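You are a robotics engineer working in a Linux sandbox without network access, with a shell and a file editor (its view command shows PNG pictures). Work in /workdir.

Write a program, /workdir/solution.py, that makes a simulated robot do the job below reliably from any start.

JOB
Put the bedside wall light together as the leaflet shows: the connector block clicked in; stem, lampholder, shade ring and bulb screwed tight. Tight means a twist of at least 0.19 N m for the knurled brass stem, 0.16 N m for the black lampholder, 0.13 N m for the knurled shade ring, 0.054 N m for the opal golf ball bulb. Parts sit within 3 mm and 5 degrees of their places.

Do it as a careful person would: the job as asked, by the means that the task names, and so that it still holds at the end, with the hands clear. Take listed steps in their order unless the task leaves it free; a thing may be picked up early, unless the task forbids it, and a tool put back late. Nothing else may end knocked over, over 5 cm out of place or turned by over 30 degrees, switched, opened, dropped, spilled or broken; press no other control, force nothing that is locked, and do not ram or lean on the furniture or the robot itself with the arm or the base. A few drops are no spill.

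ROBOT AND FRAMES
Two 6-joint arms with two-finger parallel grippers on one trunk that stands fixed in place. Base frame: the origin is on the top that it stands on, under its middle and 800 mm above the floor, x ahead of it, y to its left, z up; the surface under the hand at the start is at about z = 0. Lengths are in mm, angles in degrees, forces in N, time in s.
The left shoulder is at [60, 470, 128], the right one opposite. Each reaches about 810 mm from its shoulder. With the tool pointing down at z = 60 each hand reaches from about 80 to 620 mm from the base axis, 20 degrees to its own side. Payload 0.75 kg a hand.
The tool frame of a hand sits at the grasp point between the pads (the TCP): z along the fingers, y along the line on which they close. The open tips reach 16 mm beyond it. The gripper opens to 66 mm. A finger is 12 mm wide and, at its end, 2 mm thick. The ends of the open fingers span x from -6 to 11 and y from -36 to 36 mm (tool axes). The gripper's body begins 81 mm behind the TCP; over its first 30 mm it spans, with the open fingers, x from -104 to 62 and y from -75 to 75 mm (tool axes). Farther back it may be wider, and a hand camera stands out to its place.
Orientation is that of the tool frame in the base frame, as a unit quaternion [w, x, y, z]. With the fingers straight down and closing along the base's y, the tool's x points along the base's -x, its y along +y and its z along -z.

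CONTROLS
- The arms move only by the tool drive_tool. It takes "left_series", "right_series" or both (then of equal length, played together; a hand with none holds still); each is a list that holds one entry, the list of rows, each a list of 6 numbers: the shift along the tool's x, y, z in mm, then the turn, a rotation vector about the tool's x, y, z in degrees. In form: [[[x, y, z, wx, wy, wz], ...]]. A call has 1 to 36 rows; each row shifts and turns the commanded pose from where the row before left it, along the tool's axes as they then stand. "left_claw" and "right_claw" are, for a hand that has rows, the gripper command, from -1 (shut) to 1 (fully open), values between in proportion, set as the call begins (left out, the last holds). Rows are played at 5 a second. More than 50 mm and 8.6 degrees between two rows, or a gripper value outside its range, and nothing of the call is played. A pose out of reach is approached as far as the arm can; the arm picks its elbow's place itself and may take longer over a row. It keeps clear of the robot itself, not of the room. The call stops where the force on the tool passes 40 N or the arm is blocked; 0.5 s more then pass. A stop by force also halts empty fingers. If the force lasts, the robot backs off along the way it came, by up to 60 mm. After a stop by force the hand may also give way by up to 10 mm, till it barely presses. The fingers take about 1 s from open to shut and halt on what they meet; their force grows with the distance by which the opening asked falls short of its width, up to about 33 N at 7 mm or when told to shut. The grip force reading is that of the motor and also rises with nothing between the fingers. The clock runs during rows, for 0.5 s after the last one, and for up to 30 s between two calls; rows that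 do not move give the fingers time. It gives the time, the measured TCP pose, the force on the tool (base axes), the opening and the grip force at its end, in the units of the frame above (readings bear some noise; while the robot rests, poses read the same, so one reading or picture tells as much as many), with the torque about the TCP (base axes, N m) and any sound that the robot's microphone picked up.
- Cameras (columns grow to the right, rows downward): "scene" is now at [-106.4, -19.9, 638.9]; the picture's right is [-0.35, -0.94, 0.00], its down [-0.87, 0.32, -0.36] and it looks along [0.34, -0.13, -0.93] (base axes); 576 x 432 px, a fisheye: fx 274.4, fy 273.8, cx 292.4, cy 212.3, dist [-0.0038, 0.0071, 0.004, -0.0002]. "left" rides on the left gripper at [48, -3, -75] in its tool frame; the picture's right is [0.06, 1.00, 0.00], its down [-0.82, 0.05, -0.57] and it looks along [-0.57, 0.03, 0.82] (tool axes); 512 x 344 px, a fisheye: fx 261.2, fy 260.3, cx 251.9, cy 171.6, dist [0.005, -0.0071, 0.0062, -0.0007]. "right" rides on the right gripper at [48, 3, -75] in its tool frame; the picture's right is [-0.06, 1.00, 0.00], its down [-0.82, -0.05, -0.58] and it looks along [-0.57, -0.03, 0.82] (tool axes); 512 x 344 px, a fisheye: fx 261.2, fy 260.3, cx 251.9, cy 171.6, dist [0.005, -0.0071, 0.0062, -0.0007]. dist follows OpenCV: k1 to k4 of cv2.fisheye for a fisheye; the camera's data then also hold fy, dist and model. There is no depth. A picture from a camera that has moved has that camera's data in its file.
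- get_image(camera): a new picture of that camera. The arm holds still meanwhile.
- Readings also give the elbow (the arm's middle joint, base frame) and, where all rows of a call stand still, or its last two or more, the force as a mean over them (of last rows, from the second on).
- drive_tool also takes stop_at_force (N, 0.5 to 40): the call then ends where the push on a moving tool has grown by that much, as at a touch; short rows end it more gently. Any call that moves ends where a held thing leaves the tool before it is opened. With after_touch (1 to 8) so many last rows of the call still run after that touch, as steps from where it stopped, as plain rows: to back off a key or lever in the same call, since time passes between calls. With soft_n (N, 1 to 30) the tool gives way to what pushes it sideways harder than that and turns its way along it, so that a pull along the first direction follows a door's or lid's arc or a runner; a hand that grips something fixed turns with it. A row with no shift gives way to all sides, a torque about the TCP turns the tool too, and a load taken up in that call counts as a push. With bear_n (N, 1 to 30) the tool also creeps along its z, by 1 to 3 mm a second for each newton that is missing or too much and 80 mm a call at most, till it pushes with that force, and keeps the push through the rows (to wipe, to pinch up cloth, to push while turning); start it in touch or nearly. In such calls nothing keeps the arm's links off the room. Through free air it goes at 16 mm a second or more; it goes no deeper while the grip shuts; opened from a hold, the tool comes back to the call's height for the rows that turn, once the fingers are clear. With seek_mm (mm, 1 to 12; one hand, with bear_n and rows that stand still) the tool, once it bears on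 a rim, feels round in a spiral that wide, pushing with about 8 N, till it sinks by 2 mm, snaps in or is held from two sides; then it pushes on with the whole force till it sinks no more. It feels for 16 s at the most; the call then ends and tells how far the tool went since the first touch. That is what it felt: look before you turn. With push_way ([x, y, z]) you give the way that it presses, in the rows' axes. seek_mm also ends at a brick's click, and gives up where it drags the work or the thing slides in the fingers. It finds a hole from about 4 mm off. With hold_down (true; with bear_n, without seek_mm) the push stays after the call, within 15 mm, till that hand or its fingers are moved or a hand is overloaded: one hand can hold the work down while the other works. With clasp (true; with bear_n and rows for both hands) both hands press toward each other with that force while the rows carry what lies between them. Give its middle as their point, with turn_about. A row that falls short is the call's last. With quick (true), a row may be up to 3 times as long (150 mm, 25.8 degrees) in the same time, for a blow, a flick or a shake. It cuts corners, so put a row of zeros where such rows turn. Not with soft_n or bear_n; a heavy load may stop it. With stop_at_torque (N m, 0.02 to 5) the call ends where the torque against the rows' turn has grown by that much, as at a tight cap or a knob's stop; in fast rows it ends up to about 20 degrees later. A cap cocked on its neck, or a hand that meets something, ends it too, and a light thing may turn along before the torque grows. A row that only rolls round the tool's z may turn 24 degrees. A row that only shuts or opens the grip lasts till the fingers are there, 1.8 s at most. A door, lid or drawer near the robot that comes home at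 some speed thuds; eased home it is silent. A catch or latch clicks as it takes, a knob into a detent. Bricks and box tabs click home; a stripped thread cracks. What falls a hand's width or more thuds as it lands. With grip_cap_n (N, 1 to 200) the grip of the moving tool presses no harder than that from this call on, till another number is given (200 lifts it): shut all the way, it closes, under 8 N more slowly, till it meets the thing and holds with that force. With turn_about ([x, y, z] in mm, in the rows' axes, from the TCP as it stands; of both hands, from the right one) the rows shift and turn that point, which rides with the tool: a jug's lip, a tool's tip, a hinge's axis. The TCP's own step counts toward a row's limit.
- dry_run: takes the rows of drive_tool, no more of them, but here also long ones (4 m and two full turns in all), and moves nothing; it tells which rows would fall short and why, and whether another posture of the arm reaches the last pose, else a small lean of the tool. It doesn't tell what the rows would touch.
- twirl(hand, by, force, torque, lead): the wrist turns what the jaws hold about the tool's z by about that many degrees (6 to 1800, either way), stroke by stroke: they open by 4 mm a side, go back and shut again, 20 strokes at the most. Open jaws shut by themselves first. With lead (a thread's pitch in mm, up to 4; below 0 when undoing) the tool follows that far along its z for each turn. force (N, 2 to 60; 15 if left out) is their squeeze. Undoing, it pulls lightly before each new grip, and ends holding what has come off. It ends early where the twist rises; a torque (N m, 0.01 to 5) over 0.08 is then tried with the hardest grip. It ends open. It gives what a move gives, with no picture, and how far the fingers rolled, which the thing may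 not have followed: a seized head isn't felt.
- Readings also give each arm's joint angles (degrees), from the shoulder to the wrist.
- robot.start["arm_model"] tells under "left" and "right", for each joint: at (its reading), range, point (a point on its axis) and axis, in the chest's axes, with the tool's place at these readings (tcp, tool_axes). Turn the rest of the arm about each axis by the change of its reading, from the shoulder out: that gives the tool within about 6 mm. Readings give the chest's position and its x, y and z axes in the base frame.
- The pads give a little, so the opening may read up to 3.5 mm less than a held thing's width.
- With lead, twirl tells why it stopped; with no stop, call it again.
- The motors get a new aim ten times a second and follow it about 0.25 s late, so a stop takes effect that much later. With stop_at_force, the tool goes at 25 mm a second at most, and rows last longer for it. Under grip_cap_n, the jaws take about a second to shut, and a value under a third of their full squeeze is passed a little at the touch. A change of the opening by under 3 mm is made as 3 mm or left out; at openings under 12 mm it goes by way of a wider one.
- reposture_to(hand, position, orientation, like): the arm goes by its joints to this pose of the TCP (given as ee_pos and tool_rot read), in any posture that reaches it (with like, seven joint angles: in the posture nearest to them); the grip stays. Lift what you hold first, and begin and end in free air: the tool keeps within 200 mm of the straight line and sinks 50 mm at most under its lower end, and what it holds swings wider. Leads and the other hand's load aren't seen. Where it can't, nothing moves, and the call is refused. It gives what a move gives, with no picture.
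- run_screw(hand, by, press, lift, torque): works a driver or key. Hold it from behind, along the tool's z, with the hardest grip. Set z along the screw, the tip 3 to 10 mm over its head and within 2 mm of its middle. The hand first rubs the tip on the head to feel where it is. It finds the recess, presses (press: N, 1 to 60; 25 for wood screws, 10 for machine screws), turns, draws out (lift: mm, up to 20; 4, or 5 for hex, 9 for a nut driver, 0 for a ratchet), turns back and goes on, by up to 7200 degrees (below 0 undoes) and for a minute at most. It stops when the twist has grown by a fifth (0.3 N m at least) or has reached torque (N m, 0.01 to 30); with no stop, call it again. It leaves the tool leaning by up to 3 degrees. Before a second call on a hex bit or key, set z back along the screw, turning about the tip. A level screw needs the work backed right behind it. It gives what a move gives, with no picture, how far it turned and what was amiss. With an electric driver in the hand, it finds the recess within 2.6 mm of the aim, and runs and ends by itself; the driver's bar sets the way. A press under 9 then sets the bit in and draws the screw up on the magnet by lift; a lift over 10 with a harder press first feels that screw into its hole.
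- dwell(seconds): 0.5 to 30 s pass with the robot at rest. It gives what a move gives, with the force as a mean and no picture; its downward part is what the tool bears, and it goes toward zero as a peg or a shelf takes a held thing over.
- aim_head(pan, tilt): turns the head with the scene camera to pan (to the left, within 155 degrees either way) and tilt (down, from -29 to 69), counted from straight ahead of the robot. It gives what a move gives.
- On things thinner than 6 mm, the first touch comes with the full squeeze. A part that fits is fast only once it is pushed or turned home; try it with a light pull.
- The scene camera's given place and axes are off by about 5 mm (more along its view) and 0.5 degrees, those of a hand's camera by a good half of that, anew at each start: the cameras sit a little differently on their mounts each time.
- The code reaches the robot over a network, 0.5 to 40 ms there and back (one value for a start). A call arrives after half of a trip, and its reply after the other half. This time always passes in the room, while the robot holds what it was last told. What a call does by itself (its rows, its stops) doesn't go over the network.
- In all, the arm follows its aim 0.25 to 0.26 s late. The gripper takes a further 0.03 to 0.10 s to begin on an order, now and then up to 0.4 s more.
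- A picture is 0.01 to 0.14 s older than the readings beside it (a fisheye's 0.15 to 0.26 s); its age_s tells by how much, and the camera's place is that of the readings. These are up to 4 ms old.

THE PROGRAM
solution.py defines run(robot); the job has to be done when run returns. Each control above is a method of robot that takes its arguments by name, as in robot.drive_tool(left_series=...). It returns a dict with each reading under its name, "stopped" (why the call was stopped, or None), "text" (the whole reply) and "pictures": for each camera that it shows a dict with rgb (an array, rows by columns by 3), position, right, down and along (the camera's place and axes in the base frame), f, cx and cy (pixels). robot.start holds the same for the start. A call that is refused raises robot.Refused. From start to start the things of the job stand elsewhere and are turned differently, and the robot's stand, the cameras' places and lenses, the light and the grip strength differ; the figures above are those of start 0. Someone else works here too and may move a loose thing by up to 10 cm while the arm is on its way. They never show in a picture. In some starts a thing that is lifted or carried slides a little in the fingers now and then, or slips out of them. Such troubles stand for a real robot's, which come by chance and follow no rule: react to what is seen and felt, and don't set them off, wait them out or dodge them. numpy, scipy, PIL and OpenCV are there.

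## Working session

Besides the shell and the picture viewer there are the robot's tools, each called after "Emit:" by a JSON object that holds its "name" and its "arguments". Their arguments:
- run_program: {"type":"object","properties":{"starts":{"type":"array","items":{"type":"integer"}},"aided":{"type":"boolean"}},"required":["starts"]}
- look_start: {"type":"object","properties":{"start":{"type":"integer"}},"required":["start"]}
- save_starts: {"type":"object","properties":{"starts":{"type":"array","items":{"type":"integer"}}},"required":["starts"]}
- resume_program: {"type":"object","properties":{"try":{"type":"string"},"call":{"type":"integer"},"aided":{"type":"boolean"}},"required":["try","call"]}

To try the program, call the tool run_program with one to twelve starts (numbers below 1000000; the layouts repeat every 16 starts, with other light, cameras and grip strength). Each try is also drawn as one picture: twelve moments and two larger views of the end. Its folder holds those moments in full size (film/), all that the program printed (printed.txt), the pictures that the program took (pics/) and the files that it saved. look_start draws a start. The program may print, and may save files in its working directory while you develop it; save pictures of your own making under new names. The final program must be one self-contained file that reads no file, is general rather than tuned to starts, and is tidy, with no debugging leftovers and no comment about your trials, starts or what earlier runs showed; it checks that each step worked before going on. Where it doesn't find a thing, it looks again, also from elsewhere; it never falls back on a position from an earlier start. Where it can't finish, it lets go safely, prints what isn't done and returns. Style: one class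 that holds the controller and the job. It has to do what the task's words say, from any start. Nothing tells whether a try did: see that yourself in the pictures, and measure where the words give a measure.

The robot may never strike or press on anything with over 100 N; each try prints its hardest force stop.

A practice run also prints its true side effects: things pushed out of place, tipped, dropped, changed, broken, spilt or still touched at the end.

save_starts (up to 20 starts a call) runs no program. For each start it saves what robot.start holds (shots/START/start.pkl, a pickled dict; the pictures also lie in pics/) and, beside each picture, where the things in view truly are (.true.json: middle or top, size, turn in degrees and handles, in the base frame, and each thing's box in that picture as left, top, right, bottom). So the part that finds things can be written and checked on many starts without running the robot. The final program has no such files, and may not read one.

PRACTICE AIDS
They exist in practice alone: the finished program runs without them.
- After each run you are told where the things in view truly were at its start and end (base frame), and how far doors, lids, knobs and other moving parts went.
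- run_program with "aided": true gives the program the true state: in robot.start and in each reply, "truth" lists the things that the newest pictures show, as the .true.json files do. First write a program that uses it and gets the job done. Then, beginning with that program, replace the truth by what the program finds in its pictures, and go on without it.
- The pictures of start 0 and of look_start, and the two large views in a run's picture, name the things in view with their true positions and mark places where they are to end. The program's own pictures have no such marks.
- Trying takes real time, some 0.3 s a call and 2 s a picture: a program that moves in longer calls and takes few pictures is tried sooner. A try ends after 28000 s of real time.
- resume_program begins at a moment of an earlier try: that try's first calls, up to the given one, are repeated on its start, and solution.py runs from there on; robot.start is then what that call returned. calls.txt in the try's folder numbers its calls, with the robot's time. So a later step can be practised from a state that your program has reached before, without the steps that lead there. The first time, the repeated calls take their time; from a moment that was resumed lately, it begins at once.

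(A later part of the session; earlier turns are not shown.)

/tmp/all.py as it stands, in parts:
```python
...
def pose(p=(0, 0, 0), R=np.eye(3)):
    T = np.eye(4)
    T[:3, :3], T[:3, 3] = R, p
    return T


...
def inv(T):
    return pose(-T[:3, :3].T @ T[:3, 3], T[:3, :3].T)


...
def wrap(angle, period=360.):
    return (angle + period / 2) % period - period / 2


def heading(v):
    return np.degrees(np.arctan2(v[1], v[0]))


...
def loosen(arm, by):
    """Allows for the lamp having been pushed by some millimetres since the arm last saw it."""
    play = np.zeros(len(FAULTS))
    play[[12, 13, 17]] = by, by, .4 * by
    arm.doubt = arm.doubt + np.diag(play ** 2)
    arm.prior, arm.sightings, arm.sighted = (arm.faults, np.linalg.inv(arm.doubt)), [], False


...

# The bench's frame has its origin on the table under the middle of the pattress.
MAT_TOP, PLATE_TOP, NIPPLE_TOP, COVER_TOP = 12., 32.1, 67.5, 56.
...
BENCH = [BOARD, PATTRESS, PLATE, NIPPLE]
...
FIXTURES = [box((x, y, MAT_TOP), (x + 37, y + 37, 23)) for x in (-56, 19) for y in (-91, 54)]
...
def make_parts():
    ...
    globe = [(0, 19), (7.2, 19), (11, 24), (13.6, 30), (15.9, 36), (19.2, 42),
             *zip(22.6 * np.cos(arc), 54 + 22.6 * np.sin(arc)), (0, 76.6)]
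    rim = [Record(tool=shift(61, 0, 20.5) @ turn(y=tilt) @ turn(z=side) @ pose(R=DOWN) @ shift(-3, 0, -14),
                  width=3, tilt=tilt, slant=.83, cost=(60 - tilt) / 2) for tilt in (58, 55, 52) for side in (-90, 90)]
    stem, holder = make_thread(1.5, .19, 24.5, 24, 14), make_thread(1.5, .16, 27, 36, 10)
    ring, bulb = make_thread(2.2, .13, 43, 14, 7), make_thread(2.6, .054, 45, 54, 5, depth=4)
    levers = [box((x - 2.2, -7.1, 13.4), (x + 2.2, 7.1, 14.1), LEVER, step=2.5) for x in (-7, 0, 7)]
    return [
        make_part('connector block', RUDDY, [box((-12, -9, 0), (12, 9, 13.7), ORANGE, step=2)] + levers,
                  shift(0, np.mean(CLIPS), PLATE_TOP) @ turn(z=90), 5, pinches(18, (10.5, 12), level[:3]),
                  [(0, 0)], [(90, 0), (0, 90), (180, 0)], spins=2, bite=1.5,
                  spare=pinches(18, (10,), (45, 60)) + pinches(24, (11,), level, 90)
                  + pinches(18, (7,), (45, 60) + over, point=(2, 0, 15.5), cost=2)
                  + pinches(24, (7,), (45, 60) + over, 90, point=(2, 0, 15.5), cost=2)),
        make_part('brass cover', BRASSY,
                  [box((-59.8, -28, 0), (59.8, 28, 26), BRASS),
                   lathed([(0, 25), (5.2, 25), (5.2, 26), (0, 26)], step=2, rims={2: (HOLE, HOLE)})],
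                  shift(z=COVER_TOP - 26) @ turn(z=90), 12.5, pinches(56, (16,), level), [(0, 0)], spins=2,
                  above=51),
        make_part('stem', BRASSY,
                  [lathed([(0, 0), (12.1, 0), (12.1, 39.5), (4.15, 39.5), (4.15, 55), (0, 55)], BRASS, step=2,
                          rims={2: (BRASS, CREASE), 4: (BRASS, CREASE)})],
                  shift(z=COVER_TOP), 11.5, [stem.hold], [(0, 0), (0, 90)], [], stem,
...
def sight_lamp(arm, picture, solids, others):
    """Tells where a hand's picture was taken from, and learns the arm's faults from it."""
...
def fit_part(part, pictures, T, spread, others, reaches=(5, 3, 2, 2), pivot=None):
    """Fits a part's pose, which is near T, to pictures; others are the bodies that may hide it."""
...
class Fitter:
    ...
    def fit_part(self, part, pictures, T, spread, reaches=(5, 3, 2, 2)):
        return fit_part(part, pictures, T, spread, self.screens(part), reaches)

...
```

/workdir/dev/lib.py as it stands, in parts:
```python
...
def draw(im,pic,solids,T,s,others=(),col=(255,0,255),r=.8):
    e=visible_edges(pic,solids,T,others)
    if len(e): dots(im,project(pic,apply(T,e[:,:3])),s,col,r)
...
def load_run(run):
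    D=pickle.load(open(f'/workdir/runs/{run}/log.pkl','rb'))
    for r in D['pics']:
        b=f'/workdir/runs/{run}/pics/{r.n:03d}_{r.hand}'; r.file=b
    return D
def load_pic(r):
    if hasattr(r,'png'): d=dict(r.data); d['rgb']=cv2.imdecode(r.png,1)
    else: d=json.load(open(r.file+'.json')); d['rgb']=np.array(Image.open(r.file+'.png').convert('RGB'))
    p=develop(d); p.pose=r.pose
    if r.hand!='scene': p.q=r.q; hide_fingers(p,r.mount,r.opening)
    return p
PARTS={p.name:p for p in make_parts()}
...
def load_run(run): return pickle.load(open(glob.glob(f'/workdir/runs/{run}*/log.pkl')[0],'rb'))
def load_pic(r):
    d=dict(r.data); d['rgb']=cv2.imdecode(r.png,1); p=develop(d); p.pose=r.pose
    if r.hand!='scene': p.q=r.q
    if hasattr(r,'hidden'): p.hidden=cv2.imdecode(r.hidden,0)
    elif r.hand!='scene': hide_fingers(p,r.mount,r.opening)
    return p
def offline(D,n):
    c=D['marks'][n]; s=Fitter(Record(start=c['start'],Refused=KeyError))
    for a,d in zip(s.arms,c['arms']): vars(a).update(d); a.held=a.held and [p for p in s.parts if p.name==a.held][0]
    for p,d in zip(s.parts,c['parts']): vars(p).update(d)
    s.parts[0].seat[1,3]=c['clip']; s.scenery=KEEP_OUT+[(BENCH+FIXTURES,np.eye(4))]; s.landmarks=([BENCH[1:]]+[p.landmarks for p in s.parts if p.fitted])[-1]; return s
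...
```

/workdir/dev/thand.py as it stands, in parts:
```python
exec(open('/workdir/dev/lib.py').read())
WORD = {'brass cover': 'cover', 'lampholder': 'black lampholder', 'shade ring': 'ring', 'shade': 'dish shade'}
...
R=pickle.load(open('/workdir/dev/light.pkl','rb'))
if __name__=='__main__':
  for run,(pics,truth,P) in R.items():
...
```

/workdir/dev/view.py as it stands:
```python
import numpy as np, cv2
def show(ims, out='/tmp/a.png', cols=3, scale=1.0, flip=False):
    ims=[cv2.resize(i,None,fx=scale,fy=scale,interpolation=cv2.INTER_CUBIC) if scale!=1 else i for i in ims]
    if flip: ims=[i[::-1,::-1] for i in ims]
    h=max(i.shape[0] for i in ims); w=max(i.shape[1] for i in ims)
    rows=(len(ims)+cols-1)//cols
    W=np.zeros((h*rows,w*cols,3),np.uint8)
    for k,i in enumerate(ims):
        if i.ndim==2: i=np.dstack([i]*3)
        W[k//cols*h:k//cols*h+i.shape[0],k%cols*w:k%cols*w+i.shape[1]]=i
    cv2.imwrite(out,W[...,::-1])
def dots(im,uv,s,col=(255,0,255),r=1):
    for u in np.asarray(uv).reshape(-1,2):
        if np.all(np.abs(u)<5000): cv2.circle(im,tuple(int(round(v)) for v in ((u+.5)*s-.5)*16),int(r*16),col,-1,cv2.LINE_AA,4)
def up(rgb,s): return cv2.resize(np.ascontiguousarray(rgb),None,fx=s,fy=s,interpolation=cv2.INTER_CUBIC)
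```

View /tmp/a.png

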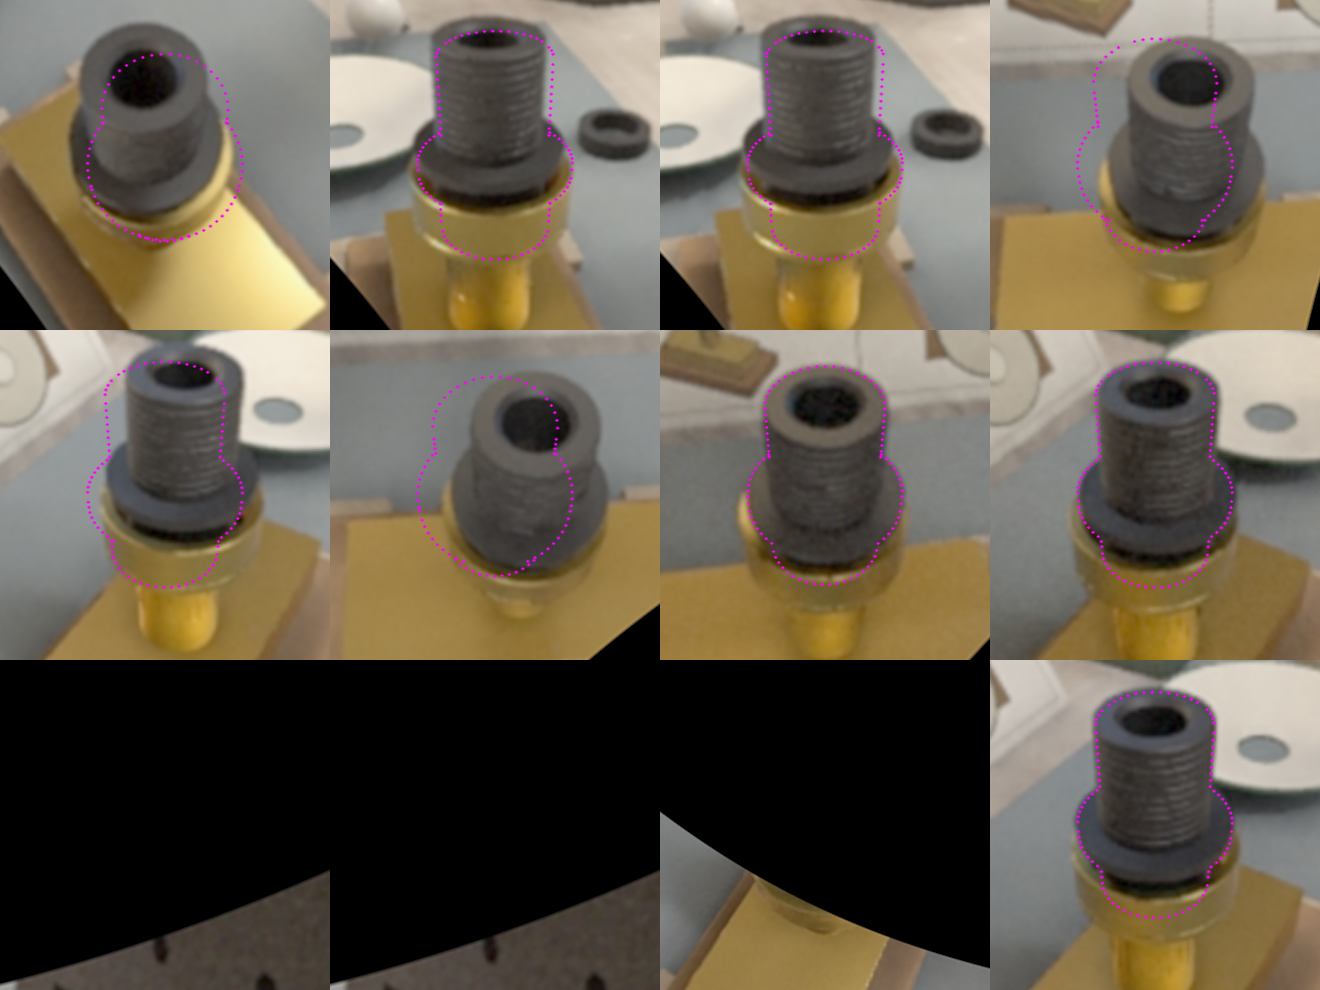

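```bash
cd /workdir && cat src/f_sight.py && cat src/c_arm.py | sed -n 60,179p
```

```text
# ------------------------------------------------------------ hand cameras

SCATTER = np.array([.25, .25, .25, .07, .07, .07])


def hide_fingers(picture, mount, opening, border=7):
    points = finger_points(opening, np.arange(16, -90, -6.), 2, 4)
    hidden = np.zeros_like(picture.hidden)
    for finger in np.rint(project(picture, apply(inv(mount), points))).astype(np.int32):
        for a, b in zip(finger, finger[1:]):
            cv2.fillConvexPoly(hidden, cv2.convexHull(np.vstack([a, b])), 1)
    picture.hidden |= cv2.dilate(hidden, cv2.getStructuringElement(cv2.MORPH_ELLIPSE, (2 * border + 1,) * 2))


def hide_balls(picture, balls):
    centres = apply(inv(picture.pose), balls[:, :3])
    radii = picture.focal[0] * (1.3 * balls[:, 3] + 12) / np.linalg.norm(centres, axis=1)
    for (u, v), radius in zip(project(picture, centres), radii):
        cv2.circle(picture.hidden, (int(u), int(v)), int(radius), 1, -1)


def sight_lamp(arm, picture, solids, others):
    """Tells where a hand's picture was taken from, and learns the arm's faults from it."""
    camera, slopes = camera_slopes(arm, picture.q)
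    middle = apply(inv(camera), (0, 0, PLATE_TOP))
    lever = np.hstack([np.eye(3), np.radians(np.cross(np.eye(3), middle)).T]) @ slopes
    root = np.linalg.cholesky(4 * slopes @ arm.doubt @ slopes.T + np.diag(5.4 * SCATTER) ** 2)

    def unsure():
        return np.sqrt(np.linalg.eigvalsh(lever @ arm.doubt @ lever.T)[-1])

    def sight(x):
        view = inv(camera @ twist(root @ x))
        return picture, solids, lambda x: inv(camera @ twist(root @ x)), [(body, view @ T) for body, T in others]

    picture.pose, starts, reaches = camera, [np.zeros(6)], (3, 2, 2)
    edges = visible_edges(picture, solids, inv(camera), sight(starts[0])[3])
    if len(edges) < 35 or np.linalg.norm(middle) > 330:
        return
    if unsure() * picture.focal[0] / np.linalg.norm(middle) > 1.8:
        trials, reaches = np.random.default_rng(0).normal(size=(2500, 6)) * .6, (6, 4, 3, 2, 2)
        trials[len(trials) // 2] = 0
        scores = edge_scores(picture, edges, np.array([inv(camera @ twist(root @ x)) for x in trials]), 2.5)
        starts = trials[np.argsort(-scores)[:3]]
    fit = max((fit_edges([sight(x)], np.ones(6), reaches, x) for x in starts), key=lambda f: f.support)
    if fit.share > .5 and fit.support > 25 and fit.x @ fit.x < 9:
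        weight = np.linalg.inv(root).T @ fit.evidence @ np.linalg.inv(root)
        seen = camera @ twist(root @ fit.x)
        arm.sightings.append(Record(q=picture.q, camera=seen, weight=blurred(weight, SCATTER)))
        calibrate(arm)
        arm.sighted = arm.sighted or unsure() < .55
        camera = true_tool(arm, picture.q) @ true_mount(arm)
        miss = np.linalg.solve(np.diag(SCATTER ** -2) + weight, weight @ untwist(inv(camera) @ seen))
        picture.pose = camera @ twist(miss)


def slack(arm, q):
    """By how many degrees a posture keeps off the joints' limits and the arm's singular postures."""
    return min(np.min(q - arm.limits[:, 0]), np.min(arm.limits[:, 1] - q), q[2] - 24, q[4] - 14, 150 - q[2])


def joint_slopes(arm, q):
    T = inv(forward(arm, q)[0])
    return np.array([untwist(T @ forward(arm, q + d)[0]) for d in .01 * np.eye(6)]).T * 100


def read_joints(arm, reading):
    """The joint angles, from both of the rounded readings that tell them."""
    q = np.array(reading[arm.hand + '_joint angles'])[JOINTS]
    weights = np.array([8, 8, 8, 15, 15, 15])
    A = np.vstack([joint_slopes(arm, q) * weights[:, None], 20 * np.eye(6)])
    miss = untwist(inv(forward(arm, q)[0]) @ read_pose(reading, arm.hand))
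    return q + np.linalg.lstsq(A, np.r_[miss * weights, np.zeros(6)], rcond=None)[0]


def burden(arm, q):
    """The weight's torque on the shoulder and on the elbow, each about 1 with the arm well out."""
    upper, fore = np.sin(np.radians([q[1] + arm.crank, q[1] + q[2]]))
    return .75 * upper + .48 * fore, fore


def joint_faults(arm, q, faults):
    return faults[:6] + np.r_[0, faults[18:] * (np.array(burden(arm, q)) - .9), 0, 0, 0]


def true_base(arm, faults):
    return twist(faults[12:18]) @ arm.base


def true_tool(arm, q, faults=None):
    """Where the tool truly is, in the bench's frame, when the motors read q."""
    faults = arm.faults if faults is None else faults
    return true_base(arm, faults) @ forward(arm, q + joint_faults(arm, q, faults))[0]


def true_mount(arm, faults=None):
    return arm.mount @ twist((arm.faults if faults is None else faults)[6:12])


def motor_angles(arm, T):
    """What the motors read when the tool truly is at T in the bench's frame."""
    q = backward(arm, inv(true_base(arm, arm.faults)) @ T)
    return q - joint_faults(arm, q, arm.faults)


def camera_slopes(arm, q):
    """The hand camera's pose, and how it changes with each of the arm's faults."""
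    poses = [true_tool(arm, q, f) @ true_mount(arm, f)
             for f in arm.faults + np.vstack([0 * FAULTS, .01 * np.eye(len(FAULTS))])]
    change = inv(poses[0]) @ np.array(poses[1:])
    return poses[0], 100 * np.vstack([change[:, :3, 3].T, np.degrees(change[:, [2, 0, 1], [1, 2, 0]]).T])


def calibrate(arm):
    """Fits the arm's faults to what its pictures have shown of the lamp."""
    for _ in range(2):
        normal, pull = arm.prior[1], arm.prior[1] @ arm.prior[0]
        for sighting in arm.sightings:
            camera, slopes = camera_slopes(arm, sighting.q)
            normal = normal + slopes.T @ sighting.weight @ slopes
            pull = pull + slopes.T @ sighting.weight @ (untwist(inv(camera) @ sighting.camera) + slopes @ arm.faults)
        arm.doubt = np.linalg.inv(normal)
        arm.faults = arm.doubt @ pull


def loosen(arm, by):
    """Allows for the lamp having been pushed by some millimetres since the arm last saw it."""
    play = np.zeros(len(FAULTS))
    play[[12, 13, 17]] = by, by, .4 * by
    arm.doubt = arm.doubt + np.diag(play ** 2)
    arm.prior, arm.sightings, arm.sighted = (arm.faults, np.linalg.inv(arm.doubt)), [], False


def blurred(weight, scatter):
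    """The weight of a measurement that has this scatter besides."""
    return np.linalg.solve(np.eye(6) + weight * np.square(scatter), weight)


def lag(arm, q, ways):
    """By how much each joint trails its command when it has last turned these ways."""
    shoulder, elbow = burden(arm, q)
    sag = np.array([0, 1.2 * shoulder, .25 * elbow, 0, 0, 0])
    friction = np.array([.18, .45 + .6 * abs(shoulder), .35, .15, .15, .2])
    return sag - friction * ways


def play_of(arm, q, command):
    """How hard each joint is pulled against its friction, from -1 to 1."""
    rest = lag(arm, q, 0)
    return np.clip((q - command - rest) / (lag(arm, q, 1) - rest), -1, 1)


def paced(arm, path, speed, ease=True):
    """Joint angles for each row along a path; at speed 1 a row is 30 mm or 5.4 degrees long."""
    fine = [path[0]]
    for a, b in zip(path, path[1:]):
        fine += list(np.linspace(a, b, int(np.abs(b - a).max() / 2) + 2)[1:])
    tools = [forward(arm, q)[0] for q in fine]
    steps = np.array([untwist(inv(a) @ b) for a, b in zip(tools, tools[1:])])
    lengths = np.max([np.linalg.norm(steps[:, :3], axis=1) / 30, np.linalg.norm(steps[:, 3:], axis=1) / 5.4,
                      np.abs(np.diff(fine, axis=0)).max(1) / 7], axis=0)
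    run = np.r_[0, np.cumsum(lengths / speed + 1e-9)]
    rows = np.ones(int(run[-1]) + 1)
    if ease and run[-1] > .3:
        rows = np.r_[.4, np.ones(int(run[-1])), .5, .2]
    at = np.cumsum(rows) / rows.sum() * run[-1]
    return list(np.array([np.interp(at, run, column) for column in np.transpose(fine)]).T)


def line(arm, a, b):
    """Joint angles along the straight way between two true poses of the tool."""
    change = untwist(inv(a) @ b)
    count = int(max(np.linalg.norm(change[:3]) / 12, np.linalg.norm(change[3:]) / 5)) + 1
    return [motor_angles(arm, a @ twist(change * (i + 1) / count)) for i in range(count)]
```

```bash
cd /workdir && cat > /tmp/v.py <<'E'
exec(open('/workdir/dev/lib.py').read())
D=load_run('028_start24'); ims=[]
for n in (464,466,674,676,678,700):
    r=[r for r in D['pics'] if r.n>=n][0]; p=load_pic(r); s=1.3
    im=up((255*(p.rgb/255)**.6).astype(np.uint8),s)
    oth=[(PARTS[k].solids,inv(p.pose)@T) for k,T in r.poses.items() if T is not None]
    draw(im,p,BENCH[1:],inv(p.pose),s,oth)
    for k in ('brass cover','stem','cup'): draw(im,p,PARTS[k].solids,inv(p.pose)@r.poses[k],s,[],(0,255,255))
    im=np.ascontiguousarray(im[::-1,::-1]); cv2.putText(im,str(r.n),(5,20),0,.6,(255,255,0),2); ims.append(im)
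show(ims,cols=2)
E
python3 /tmp/v.py; grep -E "snap (left)" runs/028_start24/log.txt | grep SIGHT | sed -E 's/ +/ /g' | awk '{printf "%s:",$1; for(i=NF-3;i<=NF;i++) printf " %s",$i; printf " | "}' | fold -w 200 | head -30
```

```text
23: 4.0] [13.6 4.2] True | 25: 3.0] [13.7 3.2] True | 27: 2.7] [14.7 3.6] True | 29: 2.6] [14.5 3.2] True | 31: 2.5] [14.3 2.9] True | 33: 2.4] [14.6 2.5] True | 37: 2.3] [14.8 1.8] True | 51: 2.2] [1
4.8 1.9] True | 62: 2.2] [14.4 2.6] True | 64: 2.2] [14.8 2.2] True | 68: 2.1] [14.9 2.1] True | 98: 2.2] [15.1 1.2] True | 100: 2.1] [14.5 1.9] True | 104: 2.1] [14.4 2.7] True | 106: 2.1] [14.6 2.6]
 True | 109: 2.1] [14.4 3.2] True | 112: 2.0] [14.4 3.2] True | 118: 2.0] [14.4 3.1] True | 130: 2.0] [14.7 2.9] True | 132: 2.0] [14.8 2.8] True | 135: 2.0] [14.9 2.7] True | 145: 2.0] [14.8 2.7] Tru
e | 152: 2.5] [14.8 2.7] False | 161: 2.2] [15.7 2.6] False | 170: 2.2] [15.2 2.8] False | 178: 2.7] [14.8 2.8] False | 186: 3.1] [15.2 2.9] False | 195: 3.4] [15.1 2.9] False | 205: 2.1] [15.3 2.1] T
rue | 228: 2.1] [15.4 2.2] True | 241: 2.1] [15.7 2.7] True | 243: 2.1] [15.5 2.7] True | 315: 2.0] [15.2 2.9] True | 361: 2.0] [15.2 2.9] True | 371: 2.5] [14.8 2.9] False | 379: 2.2] [14.6 -1.2] Fal
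se | 388: 2.1] [14.2 -2.7] False | 397: 2.1] [15.2 -2.7] False | 407: 2.1] [15.1 -2.8] False | 416: 2.6] [14.4 -2.7] False | 424: 2.2] [15.1 -2.8] False | 435: 2.1] [15.0 -3.0] False | 445: 2.6] [14.9
 -3.0] False | 458: 2.1] [14.7 -5.6] False | 460: 2.0] [15.3 -6.4] True | 464: 2.0] [15.3 -6.9] True | 466: 2.0] [15.3 -7.0] True | 477: 2.0] [15.2 -6.9] True | 486: 2.5] [14.9 -6.9] False | 499: 2.0]
 [14.7 -6.0] False | 501: 2.0] [14.9 -6.6] True | 505: 2.0] [14.9 -6.9] True | 507: 2.0] [14.8 -7.0] True | 520: 2.2] [14.8 -4.8] False | 531: 2.0] [14.6 -5.5] False | 533: 2.0] [14.8 -6.5] True | 537
: 2.0] [14.9 -6.3] True | 539: 1.9] [14.8 -6.1] True | 580: 2.5] [14.1 -6.1] False | 593: 2.0] [14.0 -5.2] False | 595: 2.0] [14.4 -5.4] True | 599: 1.9] [14.4 -5.8] True | 601: 1.9] [14.4 -5.9] True 
| 612: 1.9] [14.3 -5.9] True | 620: 2.2] [13.9 -3.7] False | 633: 2.0] [13.9 -4.4] False | 635: 2.0] [14.3 -5.2] True | 639: 1.9] [14.2 -5.6] True | 641: 1.9] [14.2 -5.7] True | 653: 1.9] [14.2 -5.7] 
True | 661: 2.4] [15.0 -5.7] False | 674: 2.0] [15.0 -4.9] False | 676: 1.9] [15.3 -5.6] True | 682: 1.9] [15.3 -5.6] True | 696: 1.9] [15.4 -6.1] True | 700: 1.9] [15.3 -6.0] True | 718: 1.9] [15.2 -
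6.2] True | 726: 1.9] [15.2 -6.2] True | 728: 1.9] [15.4 -6.2] True | 732: 1.9] [15.2 -5.9] True | 748: 1.9] [15.1 -5.9] True | 
```

View /tmp/a.png

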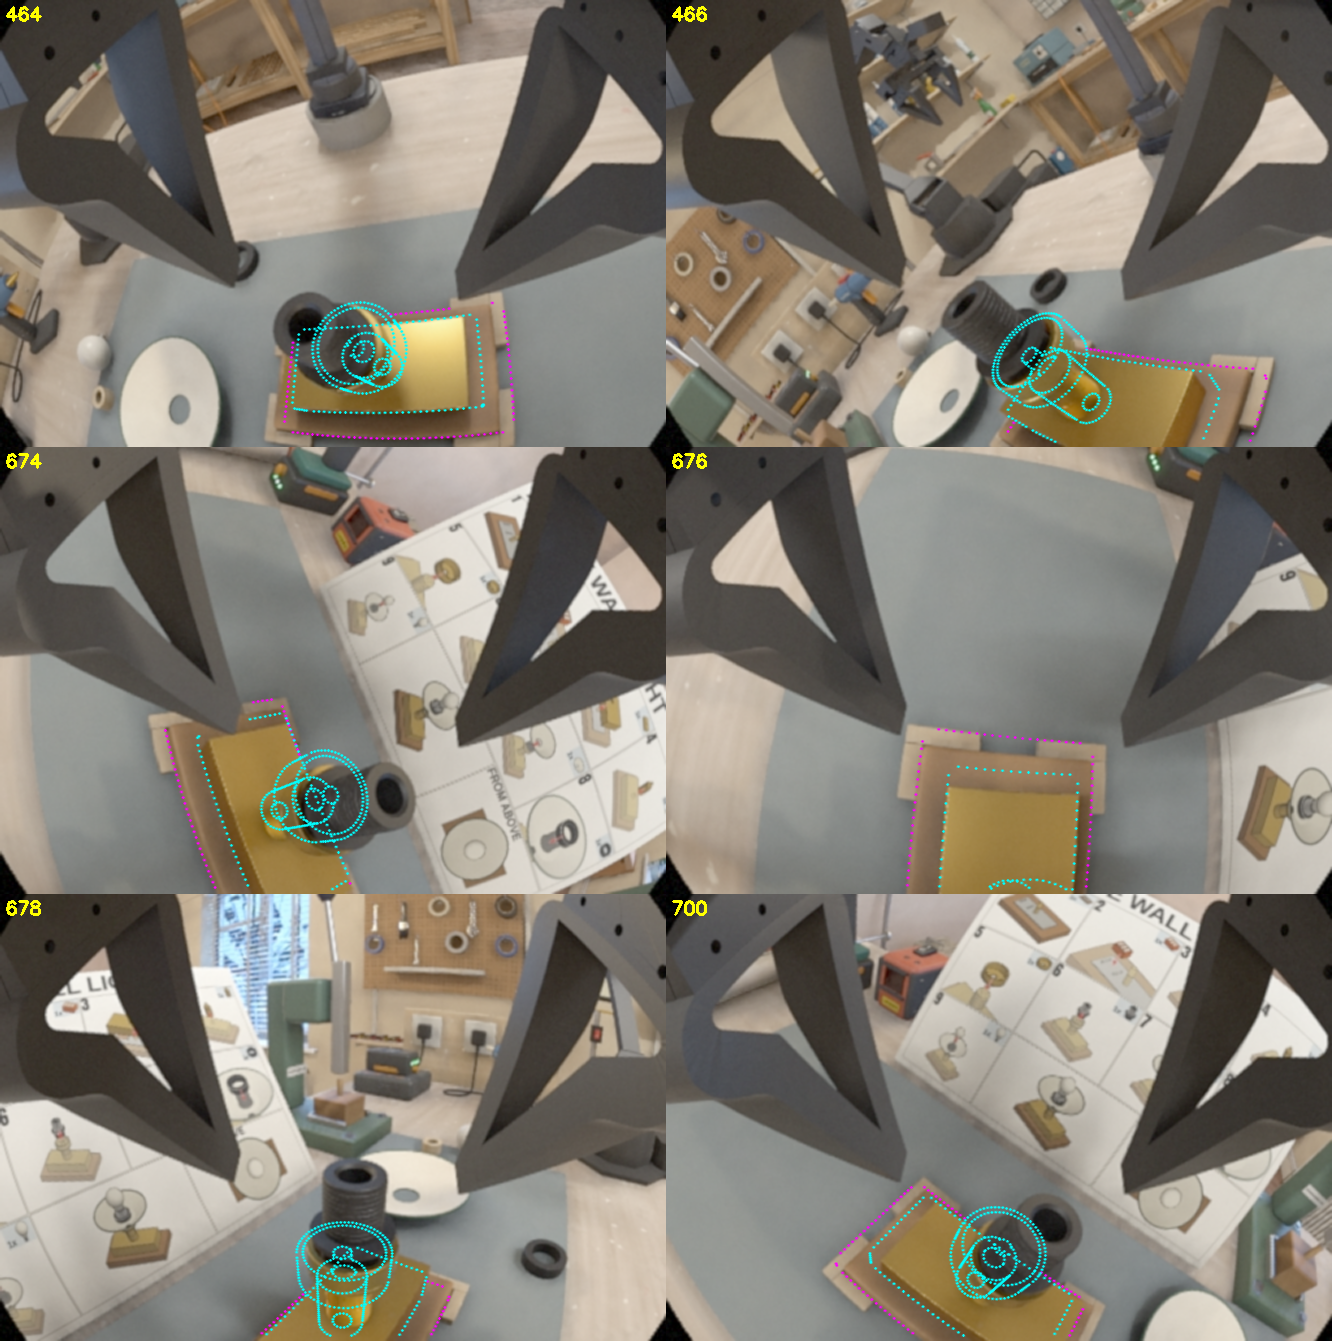

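```bash
cd /workdir && cat > /tmp/v.py <<'E'
exec(open('/workdir/dev/lib.py').read())
import os
for run in sorted(glob.glob('/workdir/runs/02[68]_*')):
    D=load_run(os.path.basename(run)); out=[]
    for r in D['pics']:
        c=[v for k,v in r.truth.items() if k.endswith('cover') and k in r.fresh]; p=[v for k,v in r.truth.items() if k.endswith('pattress') and k in r.fresh]
        if c and p and 'brass cover' in r.fitted:
            o=(len(r.fitted),round(wrap(c[0]['yaw']-p[0]['yaw'],180)))
            if not out or out[-1]!=o: out.append(o)
    T=D['pics'][-1].poses['brass cover']
    import collections
    d=collections.defaultdict(set)
    for a,b in out: d[a].add(b)
    print(run[-12:],'mine',T[:3,3],'%.1f'%wrap(heading(T[:3,0])-90,180),dict(d))
D=load_run('028_start24'); ims=[]
for n in (371,379,388,458):
    r=[r for r in D['pics'] if r.n>=n][0]; p=load_pic(r); s=1.3
    im=up((255*(p.rgb/255)**.6).astype(np.uint8),s)
    oth=[(PARTS[k].solids,inv(p.pose)@T) for k,T in r.poses.items() if T is not None]
    draw(im,p,BENCH[1:],inv(p.pose),s,oth+[(FIXTURES,inv(p.pose))])
    for k in ('brass cover',): draw(im,p,PARTS[k].solids,inv(p.pose)@r.poses[k],s,oth,(0,255,255))
    im=np.ascontiguousarray(im[::-1,::-1]); cv2.putText(im,str(r.n),(5,20),0,.6,(255,255,0),2); ims.append(im)
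show(ims,cols=2)
E
python3 /tmp/v.py
```

```text
s/026_start1 mine [-1.36  0.62 30.76] -0.5 {2: {0, -1}, 3: {-1}, 4: {0, -1}, 5: {-1}, 6: {0, -1}, 7: {0, -1}}
/026_start13 mine [-1.2  -0.36 30.79] 0.1 {2: {0}, 3: {0}, 4: {0}, 5: {0}, 6: {0}, 7: {0}}
s/026_start2 mine [-0.24  0.84 31.02] -0.4 {2: {0}, 3: {0}, 4: {0}, 5: {0}, 6: {0, -1}, 7: {0, -1}}
s/026_start3 mine [-0.86  0.64 30.64] -0.4 {2: {0}}
s/026_start4 mine [ 0.66  0.22 30.81] -0.2 {2: {0}, 3: {0}, 4: {0}, 5: {0}, 6: {0}, 7: {0}}
s/026_start5 mine [ 0.25 -0.19 31.  ] 0.2 {2: {0, 1}, 3: {1}, 4: {0, 1}, 5: {0}, 6: {0, 1}, 7: {0, 1}}
s/026_start6 mine [ 0.53 -0.63 30.53] -0.1 {2: {0}, 3: {0}, 4: {0, -1}, 5: {-1}, 6: {-1}, 7: {-1}}
s/026_start7 mine [-1.03  0.63 30.67] 0.0 {2: {0}, 3: {0}, 4: {0}, 5: {0}, 6: {0}, 7: {0, -1}}
/028_start24 mine [-0.75 -0.36 30.51] 0.6 {2: {0, 1}, 3: {1}, 4: {0, 1}}
/028_start25 mine [-0.97  0.76 30.78] -0.3 {2: {0, 1}, 3: {0}, 4: {0}, 5: {0}, 6: {0}, 7: {0}}
/028_start26 mine [ 0.35 -0.14 30.94] 0.0 {2: {0}, 3: {0}, 4: {0, 1}, 5: {0}, 6: {0}, 7: {0, 1}}
/028_start27 mine [-0.08  0.37 30.88] 0.1 {2: {0}, 3: {0}, 4: {0, 1}, 5: {0}, 6: {0, 1}, 7: {0, 1}}
/028_start28 mine [ 0.24 -0.67 30.4 ] 0.4 {2: {0}, 3: {0}, 4: {0, 1}, 5: {0}, 6: {0, 1}, 7: {0}}
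/028_start30 mine [ 0.36 -0.1  31.07] 0.4 {2: {0, 1}, 3: {1}, 4: {0, 1}, 5: {0}, 6: {0, 1}, 7: {0, 1}}
/028_start35 mine [ 0.3   0.24 30.81] -0.1 {2: {0}, 3: {0}, 4: {0}, 5: {0}, 6: {0, 1}, 7: {0}}
/028_start38 mine [ 0.67 -0.39 30.28] 0.5 {2: {0, 1}, 3: {0}, 4: {0}, 5: {0}, 6: {0, 1}, 7: {0, 1}}
```

View /tmp/a.png

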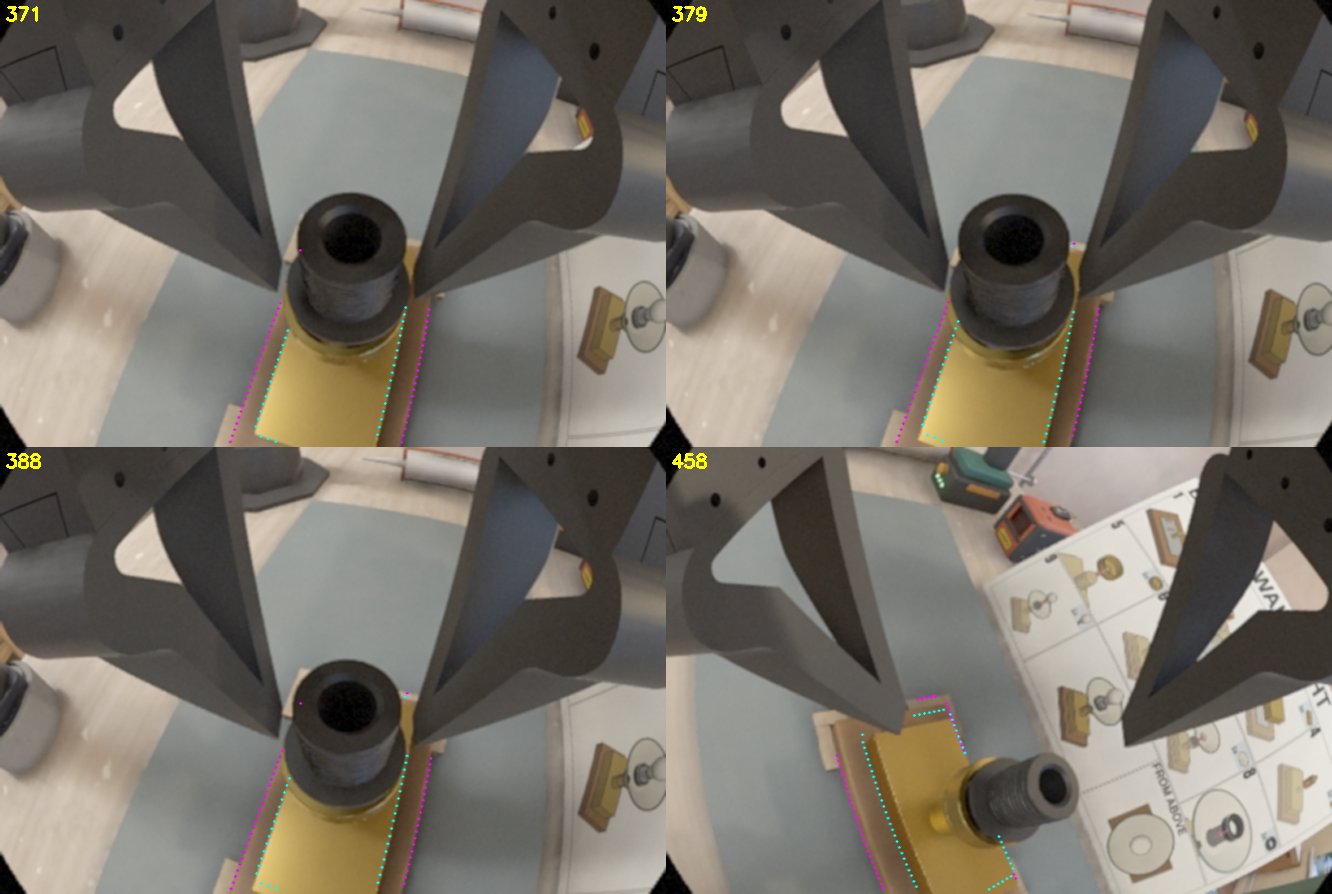

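```bash
cd /workdir && cat src/g_search.py | sed -n 95,196p; grep -n "evidence" src/*.py; sed -n 1,58p src/c_arm.py
```

```text
def fit_part(part, pictures, T, spread, others, reaches=(5, 3, 2, 2), pivot=None):
    """Fits a part's pose, which is near T, to pictures; others are the bodies that may hide it."""
    pivot = apply(T, part.middle) if pivot is None else pivot

    def sight(i, picture):
        view, slip = inv(picture.pose), slice(6 + 3 * i, 9 + 3 * i)
        return (picture, part.solids, lambda x: view @ shift(*x[slip]) @ nudged(T, pivot, x),
                [(solids, view @ place) for solids, place in others])

    slips = [.4] * 3 * len(pictures) if len(pictures) > 1 else []
    fit = fit_edges([sight(*numbered) for numbered in enumerate(pictures)], np.r_[spread, slips], reaches)
    fit.pose = nudged(T, pivot, fit.x)
    return fit


def reaimed(part, pictures, fit, others, widest):
    """A ball fits whichever way its part points, so other ways are tried, up to the widest angle from the fit's."""
    ball, fits = apply(fit.pose, part.ball * UP), []
    for angle in range(22, widest + 1, 22) if part.ball and len(pictures) > 1 else ():
        for way in np.linspace(0, 360, int(16.4 * np.sin(np.radians(angle))) + 1, False):
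            T = nudged(fit.pose, ball, np.r_[0, 0, 0, fit.pose[:3, :3] @ rot((0, 0, way))[:, 0] * angle])
            fits.append(fit_part(part, pictures, T, (3, 3, 3, 10, 10, 10), others, (7, 4, 2, 2), ball))
    return max([fit] + fits, key=lambda f: f.merit + 8 * (f is fit))


def fit_held(part, pictures, grip, others):
    """Fits a held part's pose in the tool's frame: near where it was, or else where it has slid to."""
    if part.watched:
        pivot, fit = PINCH, fit_part(part, pictures, grip, (1.5, 1, 1.5, 3, 4, 2), others, (8, 5, 3, 2, 2), PINCH)
    else:
        pivot, fit = None, fit_part(part, pictures, grip, (.8, .3, .15, .4, 1, .5), others, (3, 2, 2))
    if fit.share < .8:
        spread = (3, 1, 3, 3, 6, 2) if part.watched else (3, .5, 3, 1, 6, 1)
        slid = max((fit_part(part, pictures, nudged(grip, PINCH, x), spread, others, (7, 5, 3, 2, 2), pivot)
                    for x in SLIDES), key=lambda f: f.support)
        if slid.share > fit.share + .15 and slid.support > fit.support + 4:
            fit = slid
    return reaimed(part, pictures, fit, others, 45)


def search(picture, part, known, others, grounds, near=None):
    """The places where the picture seems to show the part, best first: anywhere, or near a point.

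    known holds points of other things of its colour, others are the bodies that may hide
    it, and grounds(x, y) is the height of what it would lie on.
    """
    tint, eye, found = tint_of(picture, part.colour), picture.pose[:3, 3], []
    if near is None:
        places = patches(picture, part, tint, known, (-10, -90), (185, 470))
    else:
        places = patches(picture, part, tint, known, near[:2], [part.radius + 110] * 2)
        places = [(near, part.radius)] + [place for place in places if np.linalg.norm(place[0] - near) > 25]
    for point, extent in places:
        for ground in (COVER_TOP, PLATE_TOP, MAT_TOP, 0):
            middle = (eye + (point - eye) * (eye[2] - ground - 12) / (eye[2] - point[2]))[:2]
            if grounds(*middle) >= ground:
                break
        close = np.linalg.norm(eye - point) < 400
        guesses, fits = poses_on(picture, part, tint, known, middle, ground, 14 + max(0, extent - part.radius / 2)), []
        for guess in guesses:
            taken = [f.guess for f in fits if f.guess.rest == guess.rest]
            if guess.score > max(.2, guesses[0].score - .2) and len(taken) < 3 \
                    and all(abs(wrap(guess.yaw - other.yaw, 360 if part.round else 180)) > 40 for other in taken):
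                spread = LOOSELY if close else (4, 4, 1, 2, 2, 10)
                fit = fit_part(part, [picture], guess.pose, spread, others, (6, 4, 3, 2) if close else (2, 1.5))
                fit.guess, fit.score = guess, (fit.share + guess.score) / 2
                fit.score -= (guess.rest in part.odd) * (.04 if close else .25)
                fits.append(fit)
        found += sorted(fits, key=lambda f: -f.score)[:1]
    return sorted(found, key=lambda f: -f.score)


def find_pattress(picture):
    """The likeliest pose of the bench in the base's frame, by the redness of oak, mat and table."""
    picture.pose, centre, spacing = picture.given, (330, 0), 4
    view = sample(picture.tones[..., 1], floor_pixels(picture, centre, (85, 130), spacing, 28))
    view = np.clip(view - np.median(view), -.3, .3)
    x, y = np.mgrid[-30:31, -42:43] * spacing
    found = []
    for yaw in range(-45, 46, 3):
        u, v, _ = np.abs(np.dstack([x, y, 0 * x]) @ rot((0, 0, yaw))).transpose(2, 0, 1)
        shape = .37 * ((u < 45) & (v < 80)) - .22 * ((u < 23) & (v < 55))
        scores = cv2.matchTemplate(view, np.float32(shape), cv2.TM_CCOEFF_NORMED)
        at = np.array(np.unravel_index(np.argmax(scores), scores.shape))
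        found.append((scores.max(), yaw, *(centre + spacing * (at - (55, 88)))))
    _, yaw, x, y = max(found)
    T = shift(x, y) @ turn(z=yaw)
    fit = fit_edges([(picture, BENCH[:3], lambda x: inv(picture.pose) @ T @ twist(x), ())],
                    (8, 8, .5, .1, .1, 3), (6, 4, 3, 2, 2))
    return T @ shift(*fit.x[:2]) @ turn(z=fit.x[5]) if fit.share > .5 else None


def clip_contrast(picture, side):
    """How clearly two clips show on one half of the plate, as a list that is empty where they are hidden."""
    total = 0.
    for y in CLIPS:
        pixels = floor_pixels(picture, (0, side * y), (10, 8), .5, PLATE_TOP + 1)
        if not shown(picture, pixels).all():
            return []
        across = sample(picture.tones[..., 0], pixels).mean(0)
        total += np.ptp(across - np.linspace(across[0], across[-1], len(across)))
    return [total]
src/b_vision.py:260:            evidence = A.T @ (A * w[:, None])
src/b_vision.py:261:            step = np.linalg.solve(evidence + np.diag(spread ** -2.), A.T @ (w * b) - x / spread ** 2)
src/b_vision.py:264:    return Record(x=x, evidence=evidence, support=support, count=len(b), share=support / max(len(b), 1),
src/f_sight.py:49:        weight = np.linalg.inv(root).T @ fit.evidence @ np.linalg.inv(root)

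# -------------------------------------------------------------------- arms

JOINTS = [0, 1, 3, 4, 5, 6]

# What the readings of an arm leave out: its joints' offsets, its camera's place on the
# hand, its base's place at the bench, and the flex of its shoulder and elbow.
FAULTS = np.array([.5, .5, .8, 2.5, 2.5, 4., 3., 3., 3., .3, .3, .3, 8., 8., 3., .4, .4, 1., .5, .7])

# The joints' stiffness in N m per degree.
STIFFNESS = np.array([.7, 3.6, 3.6, .18, .55, .2])


def read_pose(reading, hand):
    w, x, y, z = reading[hand + '_tool_rot']
    return pose(reading[hand + '_ee_pos'], Rotation.from_quat([x, y, z, w]).as_matrix())


def make_arm(start, hand):
    """The measures of an arm: a waist, a shoulder, an elbow and a wrist of three joints."""
    model = start['arm_model'][hand]
    at, points = np.array(model['at'])[JOINTS], np.array(model['point'])[JOINTS]
    upper = points[2] - points[1]
    sense = np.sign(model['axis'][0][2])
    outward = rot((0, 0, sense * at[0]))[:, 0]
    tool = read_pose(start, hand)
    arm = Record(hand=hand, side=np.sign(points[1, 1]), sense=sense, limits=np.array(model['range'])[JOINTS],
                 shoulder=points[1] + start['chest position'], upper=np.linalg.norm(upper),
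                 crank=np.degrees(np.arctan2(upper @ outward, upper[2])) - at[1],
                 fore=np.linalg.norm(points[4] - points[2]), length=np.linalg.norm(model['tcp'] - points[4]),
                 mount=inv(tool) @ develop(start['pictures'][hand]).given, base=np.eye(4),
                 faults=0 * FAULTS, doubt=np.diag(FAULTS ** 2), prior=(0 * FAULTS, np.diag(FAULTS ** -2)),
                 command=np.array(start[hand + '_joint angles'])[JOINTS], sightings=[], sighted=False,
                 parked=False, held=None, grip=None, width=0.)
    arm.home = backward(arm, pose((0, 280 * arm.side, 235), rot((0, 0, -107 * arm.side)) @ DOWN))
    return arm


def forward(arm, q):
    """The tool's pose at these joint angles, and the places of the elbow and the wrist."""
    waist = rot((0, 0, arm.sense * q[0]))
    elbow = arm.shoulder + arm.upper * waist @ rot((0, q[1] + arm.crank, 0))[:, 2]
    fore = waist @ rot((0, q[1] + q[2], 0))
    wrist = elbow + arm.fore * fore[:, 2]
    R = fore @ rot((0, 0, arm.sense * q[3])) @ rot((0, q[4], 0)) @ rot((0, 0, arm.sense * q[5]))
    return pose(wrist + arm.length * R[:, 2], R), elbow, wrist


def backward(arm, T):
    """The joint angles for a pose of the tool, elbow up; the arm stretches toward what it can't reach."""
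    wrist = T[:3, 3] - arm.length * T[:3, 2] - arm.shoulder
    span = np.linalg.norm(wrist)
    bend = np.arccos(np.clip((span ** 2 - arm.upper ** 2 - arm.fore ** 2) / (2 * arm.upper * arm.fore), -1, 1))
    lean = np.arctan2(np.hypot(wrist[0], wrist[1]), wrist[2])
    lean -= np.arctan2(arm.fore * np.sin(bend), arm.upper + arm.fore * np.cos(bend))
    R = (rot((0, 0, heading(wrist))) @ rot((0, np.degrees(lean + bend), 0))).T @ T[:3, :3]
    return np.array([arm.sense * heading(wrist), np.degrees(lean) - arm.crank, np.degrees(bend) + arm.crank,
                     arm.sense * heading(R[:, 2]), np.degrees(np.arccos(np.clip(R[2, 2], -1, 1))),
```

```bash
cd /workdir && cat dev/ed.py; cat > dev/replay.py <<'E'
# replay.py RUN... : replays the sightings of a run with the present sight_lamp
exec(open('/workdir/dev/lib.py').read())
import re,os
def replay(run,verbose=False,kick=None):
    D=load_run(run); n0=min(D['marks']); s=offline(D,n0)
    log={int(l.split()[0]):l for l in open(glob.glob(f'/workdir/runs/{run}*/log.txt')[0]) if '. snap' in l}
    count={a.hand:len(a.sightings) for a in s.arms}; out=[]; offs=[]; got=0
    for r in D['pics']:
        if r.n<=n0 or r.hand=='scene': continue
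        arm=s.arms[r.hand=='right']; sight='SIGHT' in log[r.n]
        if r.sightings-sight<count[r.hand]: loosen(arm,1.5)
        count[r.hand]=r.sightings
        if kick and r.n==kick[0]: arm.faults=arm.faults+np.r_[np.zeros(12),kick[1],np.zeros(6)]; loosen(arm,1.5)
        fitted=[PARTS[k] for k in r.fitted]; marks_=fitted[-1].landmarks if fitted else BENCH[1:]
        bodies=[(PARTS[k].solids,PARTS[k].seat if k in r.fitted and k!='connector block' else T) for k,T in r.poses.items() if T is not None]
        p=load_pic(r); k=len(arm.sightings); sight_lamp(arm,p,marks_,bodies+[(FIXTURES,np.eye(4))]); got+=len(arm.sightings)>k
        if verbose: print(r.n,r.hand[0],len(fitted),'was',int(sight),int(r.sighted),'now',int(len(arm.sightings)>k),int(arm.sighted),arm.faults[12:14],'d',p.pose[:3,3]-r.pose[:3,3])
        out.append((r.hand,*arm.faults[12:14],r.sighted and not arm.sighted,arm.sighted and not r.sighted))
        if arm.sighted and r.fitted and r.fitted[-1] in ('lampholder','stem') and np.linalg.norm(p.pose[:2,3])<150:
            P=PARTS[r.fitted[-1]]; f=fit_part(P,[p],P.seat,(2,2,.1,.1,.1,.1),[b for b in bodies if b[0] is not P.solids])
            if f.share>.5 and f.count>40: offs.append(np.hypot(*f.x[:2]))
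    rng=[np.ptp(np.array([o[1:3] for o in out if o[0]==h]),axis=0) for h in ('left','right')]
    print(run,'sights',got,'/',sum('SIGHT' in l for n,l in log.items() if n>n0),'lost',sum(o[3] for o in out),'won',sum(o[4] for o in out),'range',*rng,'offs',np.round(offs,1))
if __name__=='__main__':
    for run in sys.argv[1:]: replay(run)
E
(time python3 dev/replay.py 028_start24 028_start25 028_start26 028_start27) 2>&1 | tail -8
```

```text
def sub(p,a,b,n=1):
    p='/workdir/'+(p if '/' in p else 'src/'+p+'.py'); s=open(p).read(); assert s.count(a)==n,(p,a,s.count(a)); open(p,'w').write(s.replace(a,b))
def between(p,a,b,new):
    p='/workdir/'+(p if '/' in p else 'src/'+p+'.py'); s=open(p).read(); i=s.index(a); j=s.index(b,i+1) if b else len(s); open(p,'w').write(s[:i]+new+s[j:])
028_start24 sights 77 / 82 lost 0 won 0 range [2.33 9.29] [2.28 3.82] offs []
028_start25 sights 79 / 79 lost 0 won 1 range [3.04 8.09] [1.27 2.56] offs [0.8 0.3]
028_start26 sights 69 / 69 lost 0 won 0 range [1.79 4.77] [1.88 2.13] offs [0.6 0.2]
028_start27 sights 69 / 67 lost 0 won 3 range [ 4.07 10.14] [1.06 3.6 ] offs []

real	0m31.678s
user	0m31.729s
sys	0m0.214s
```

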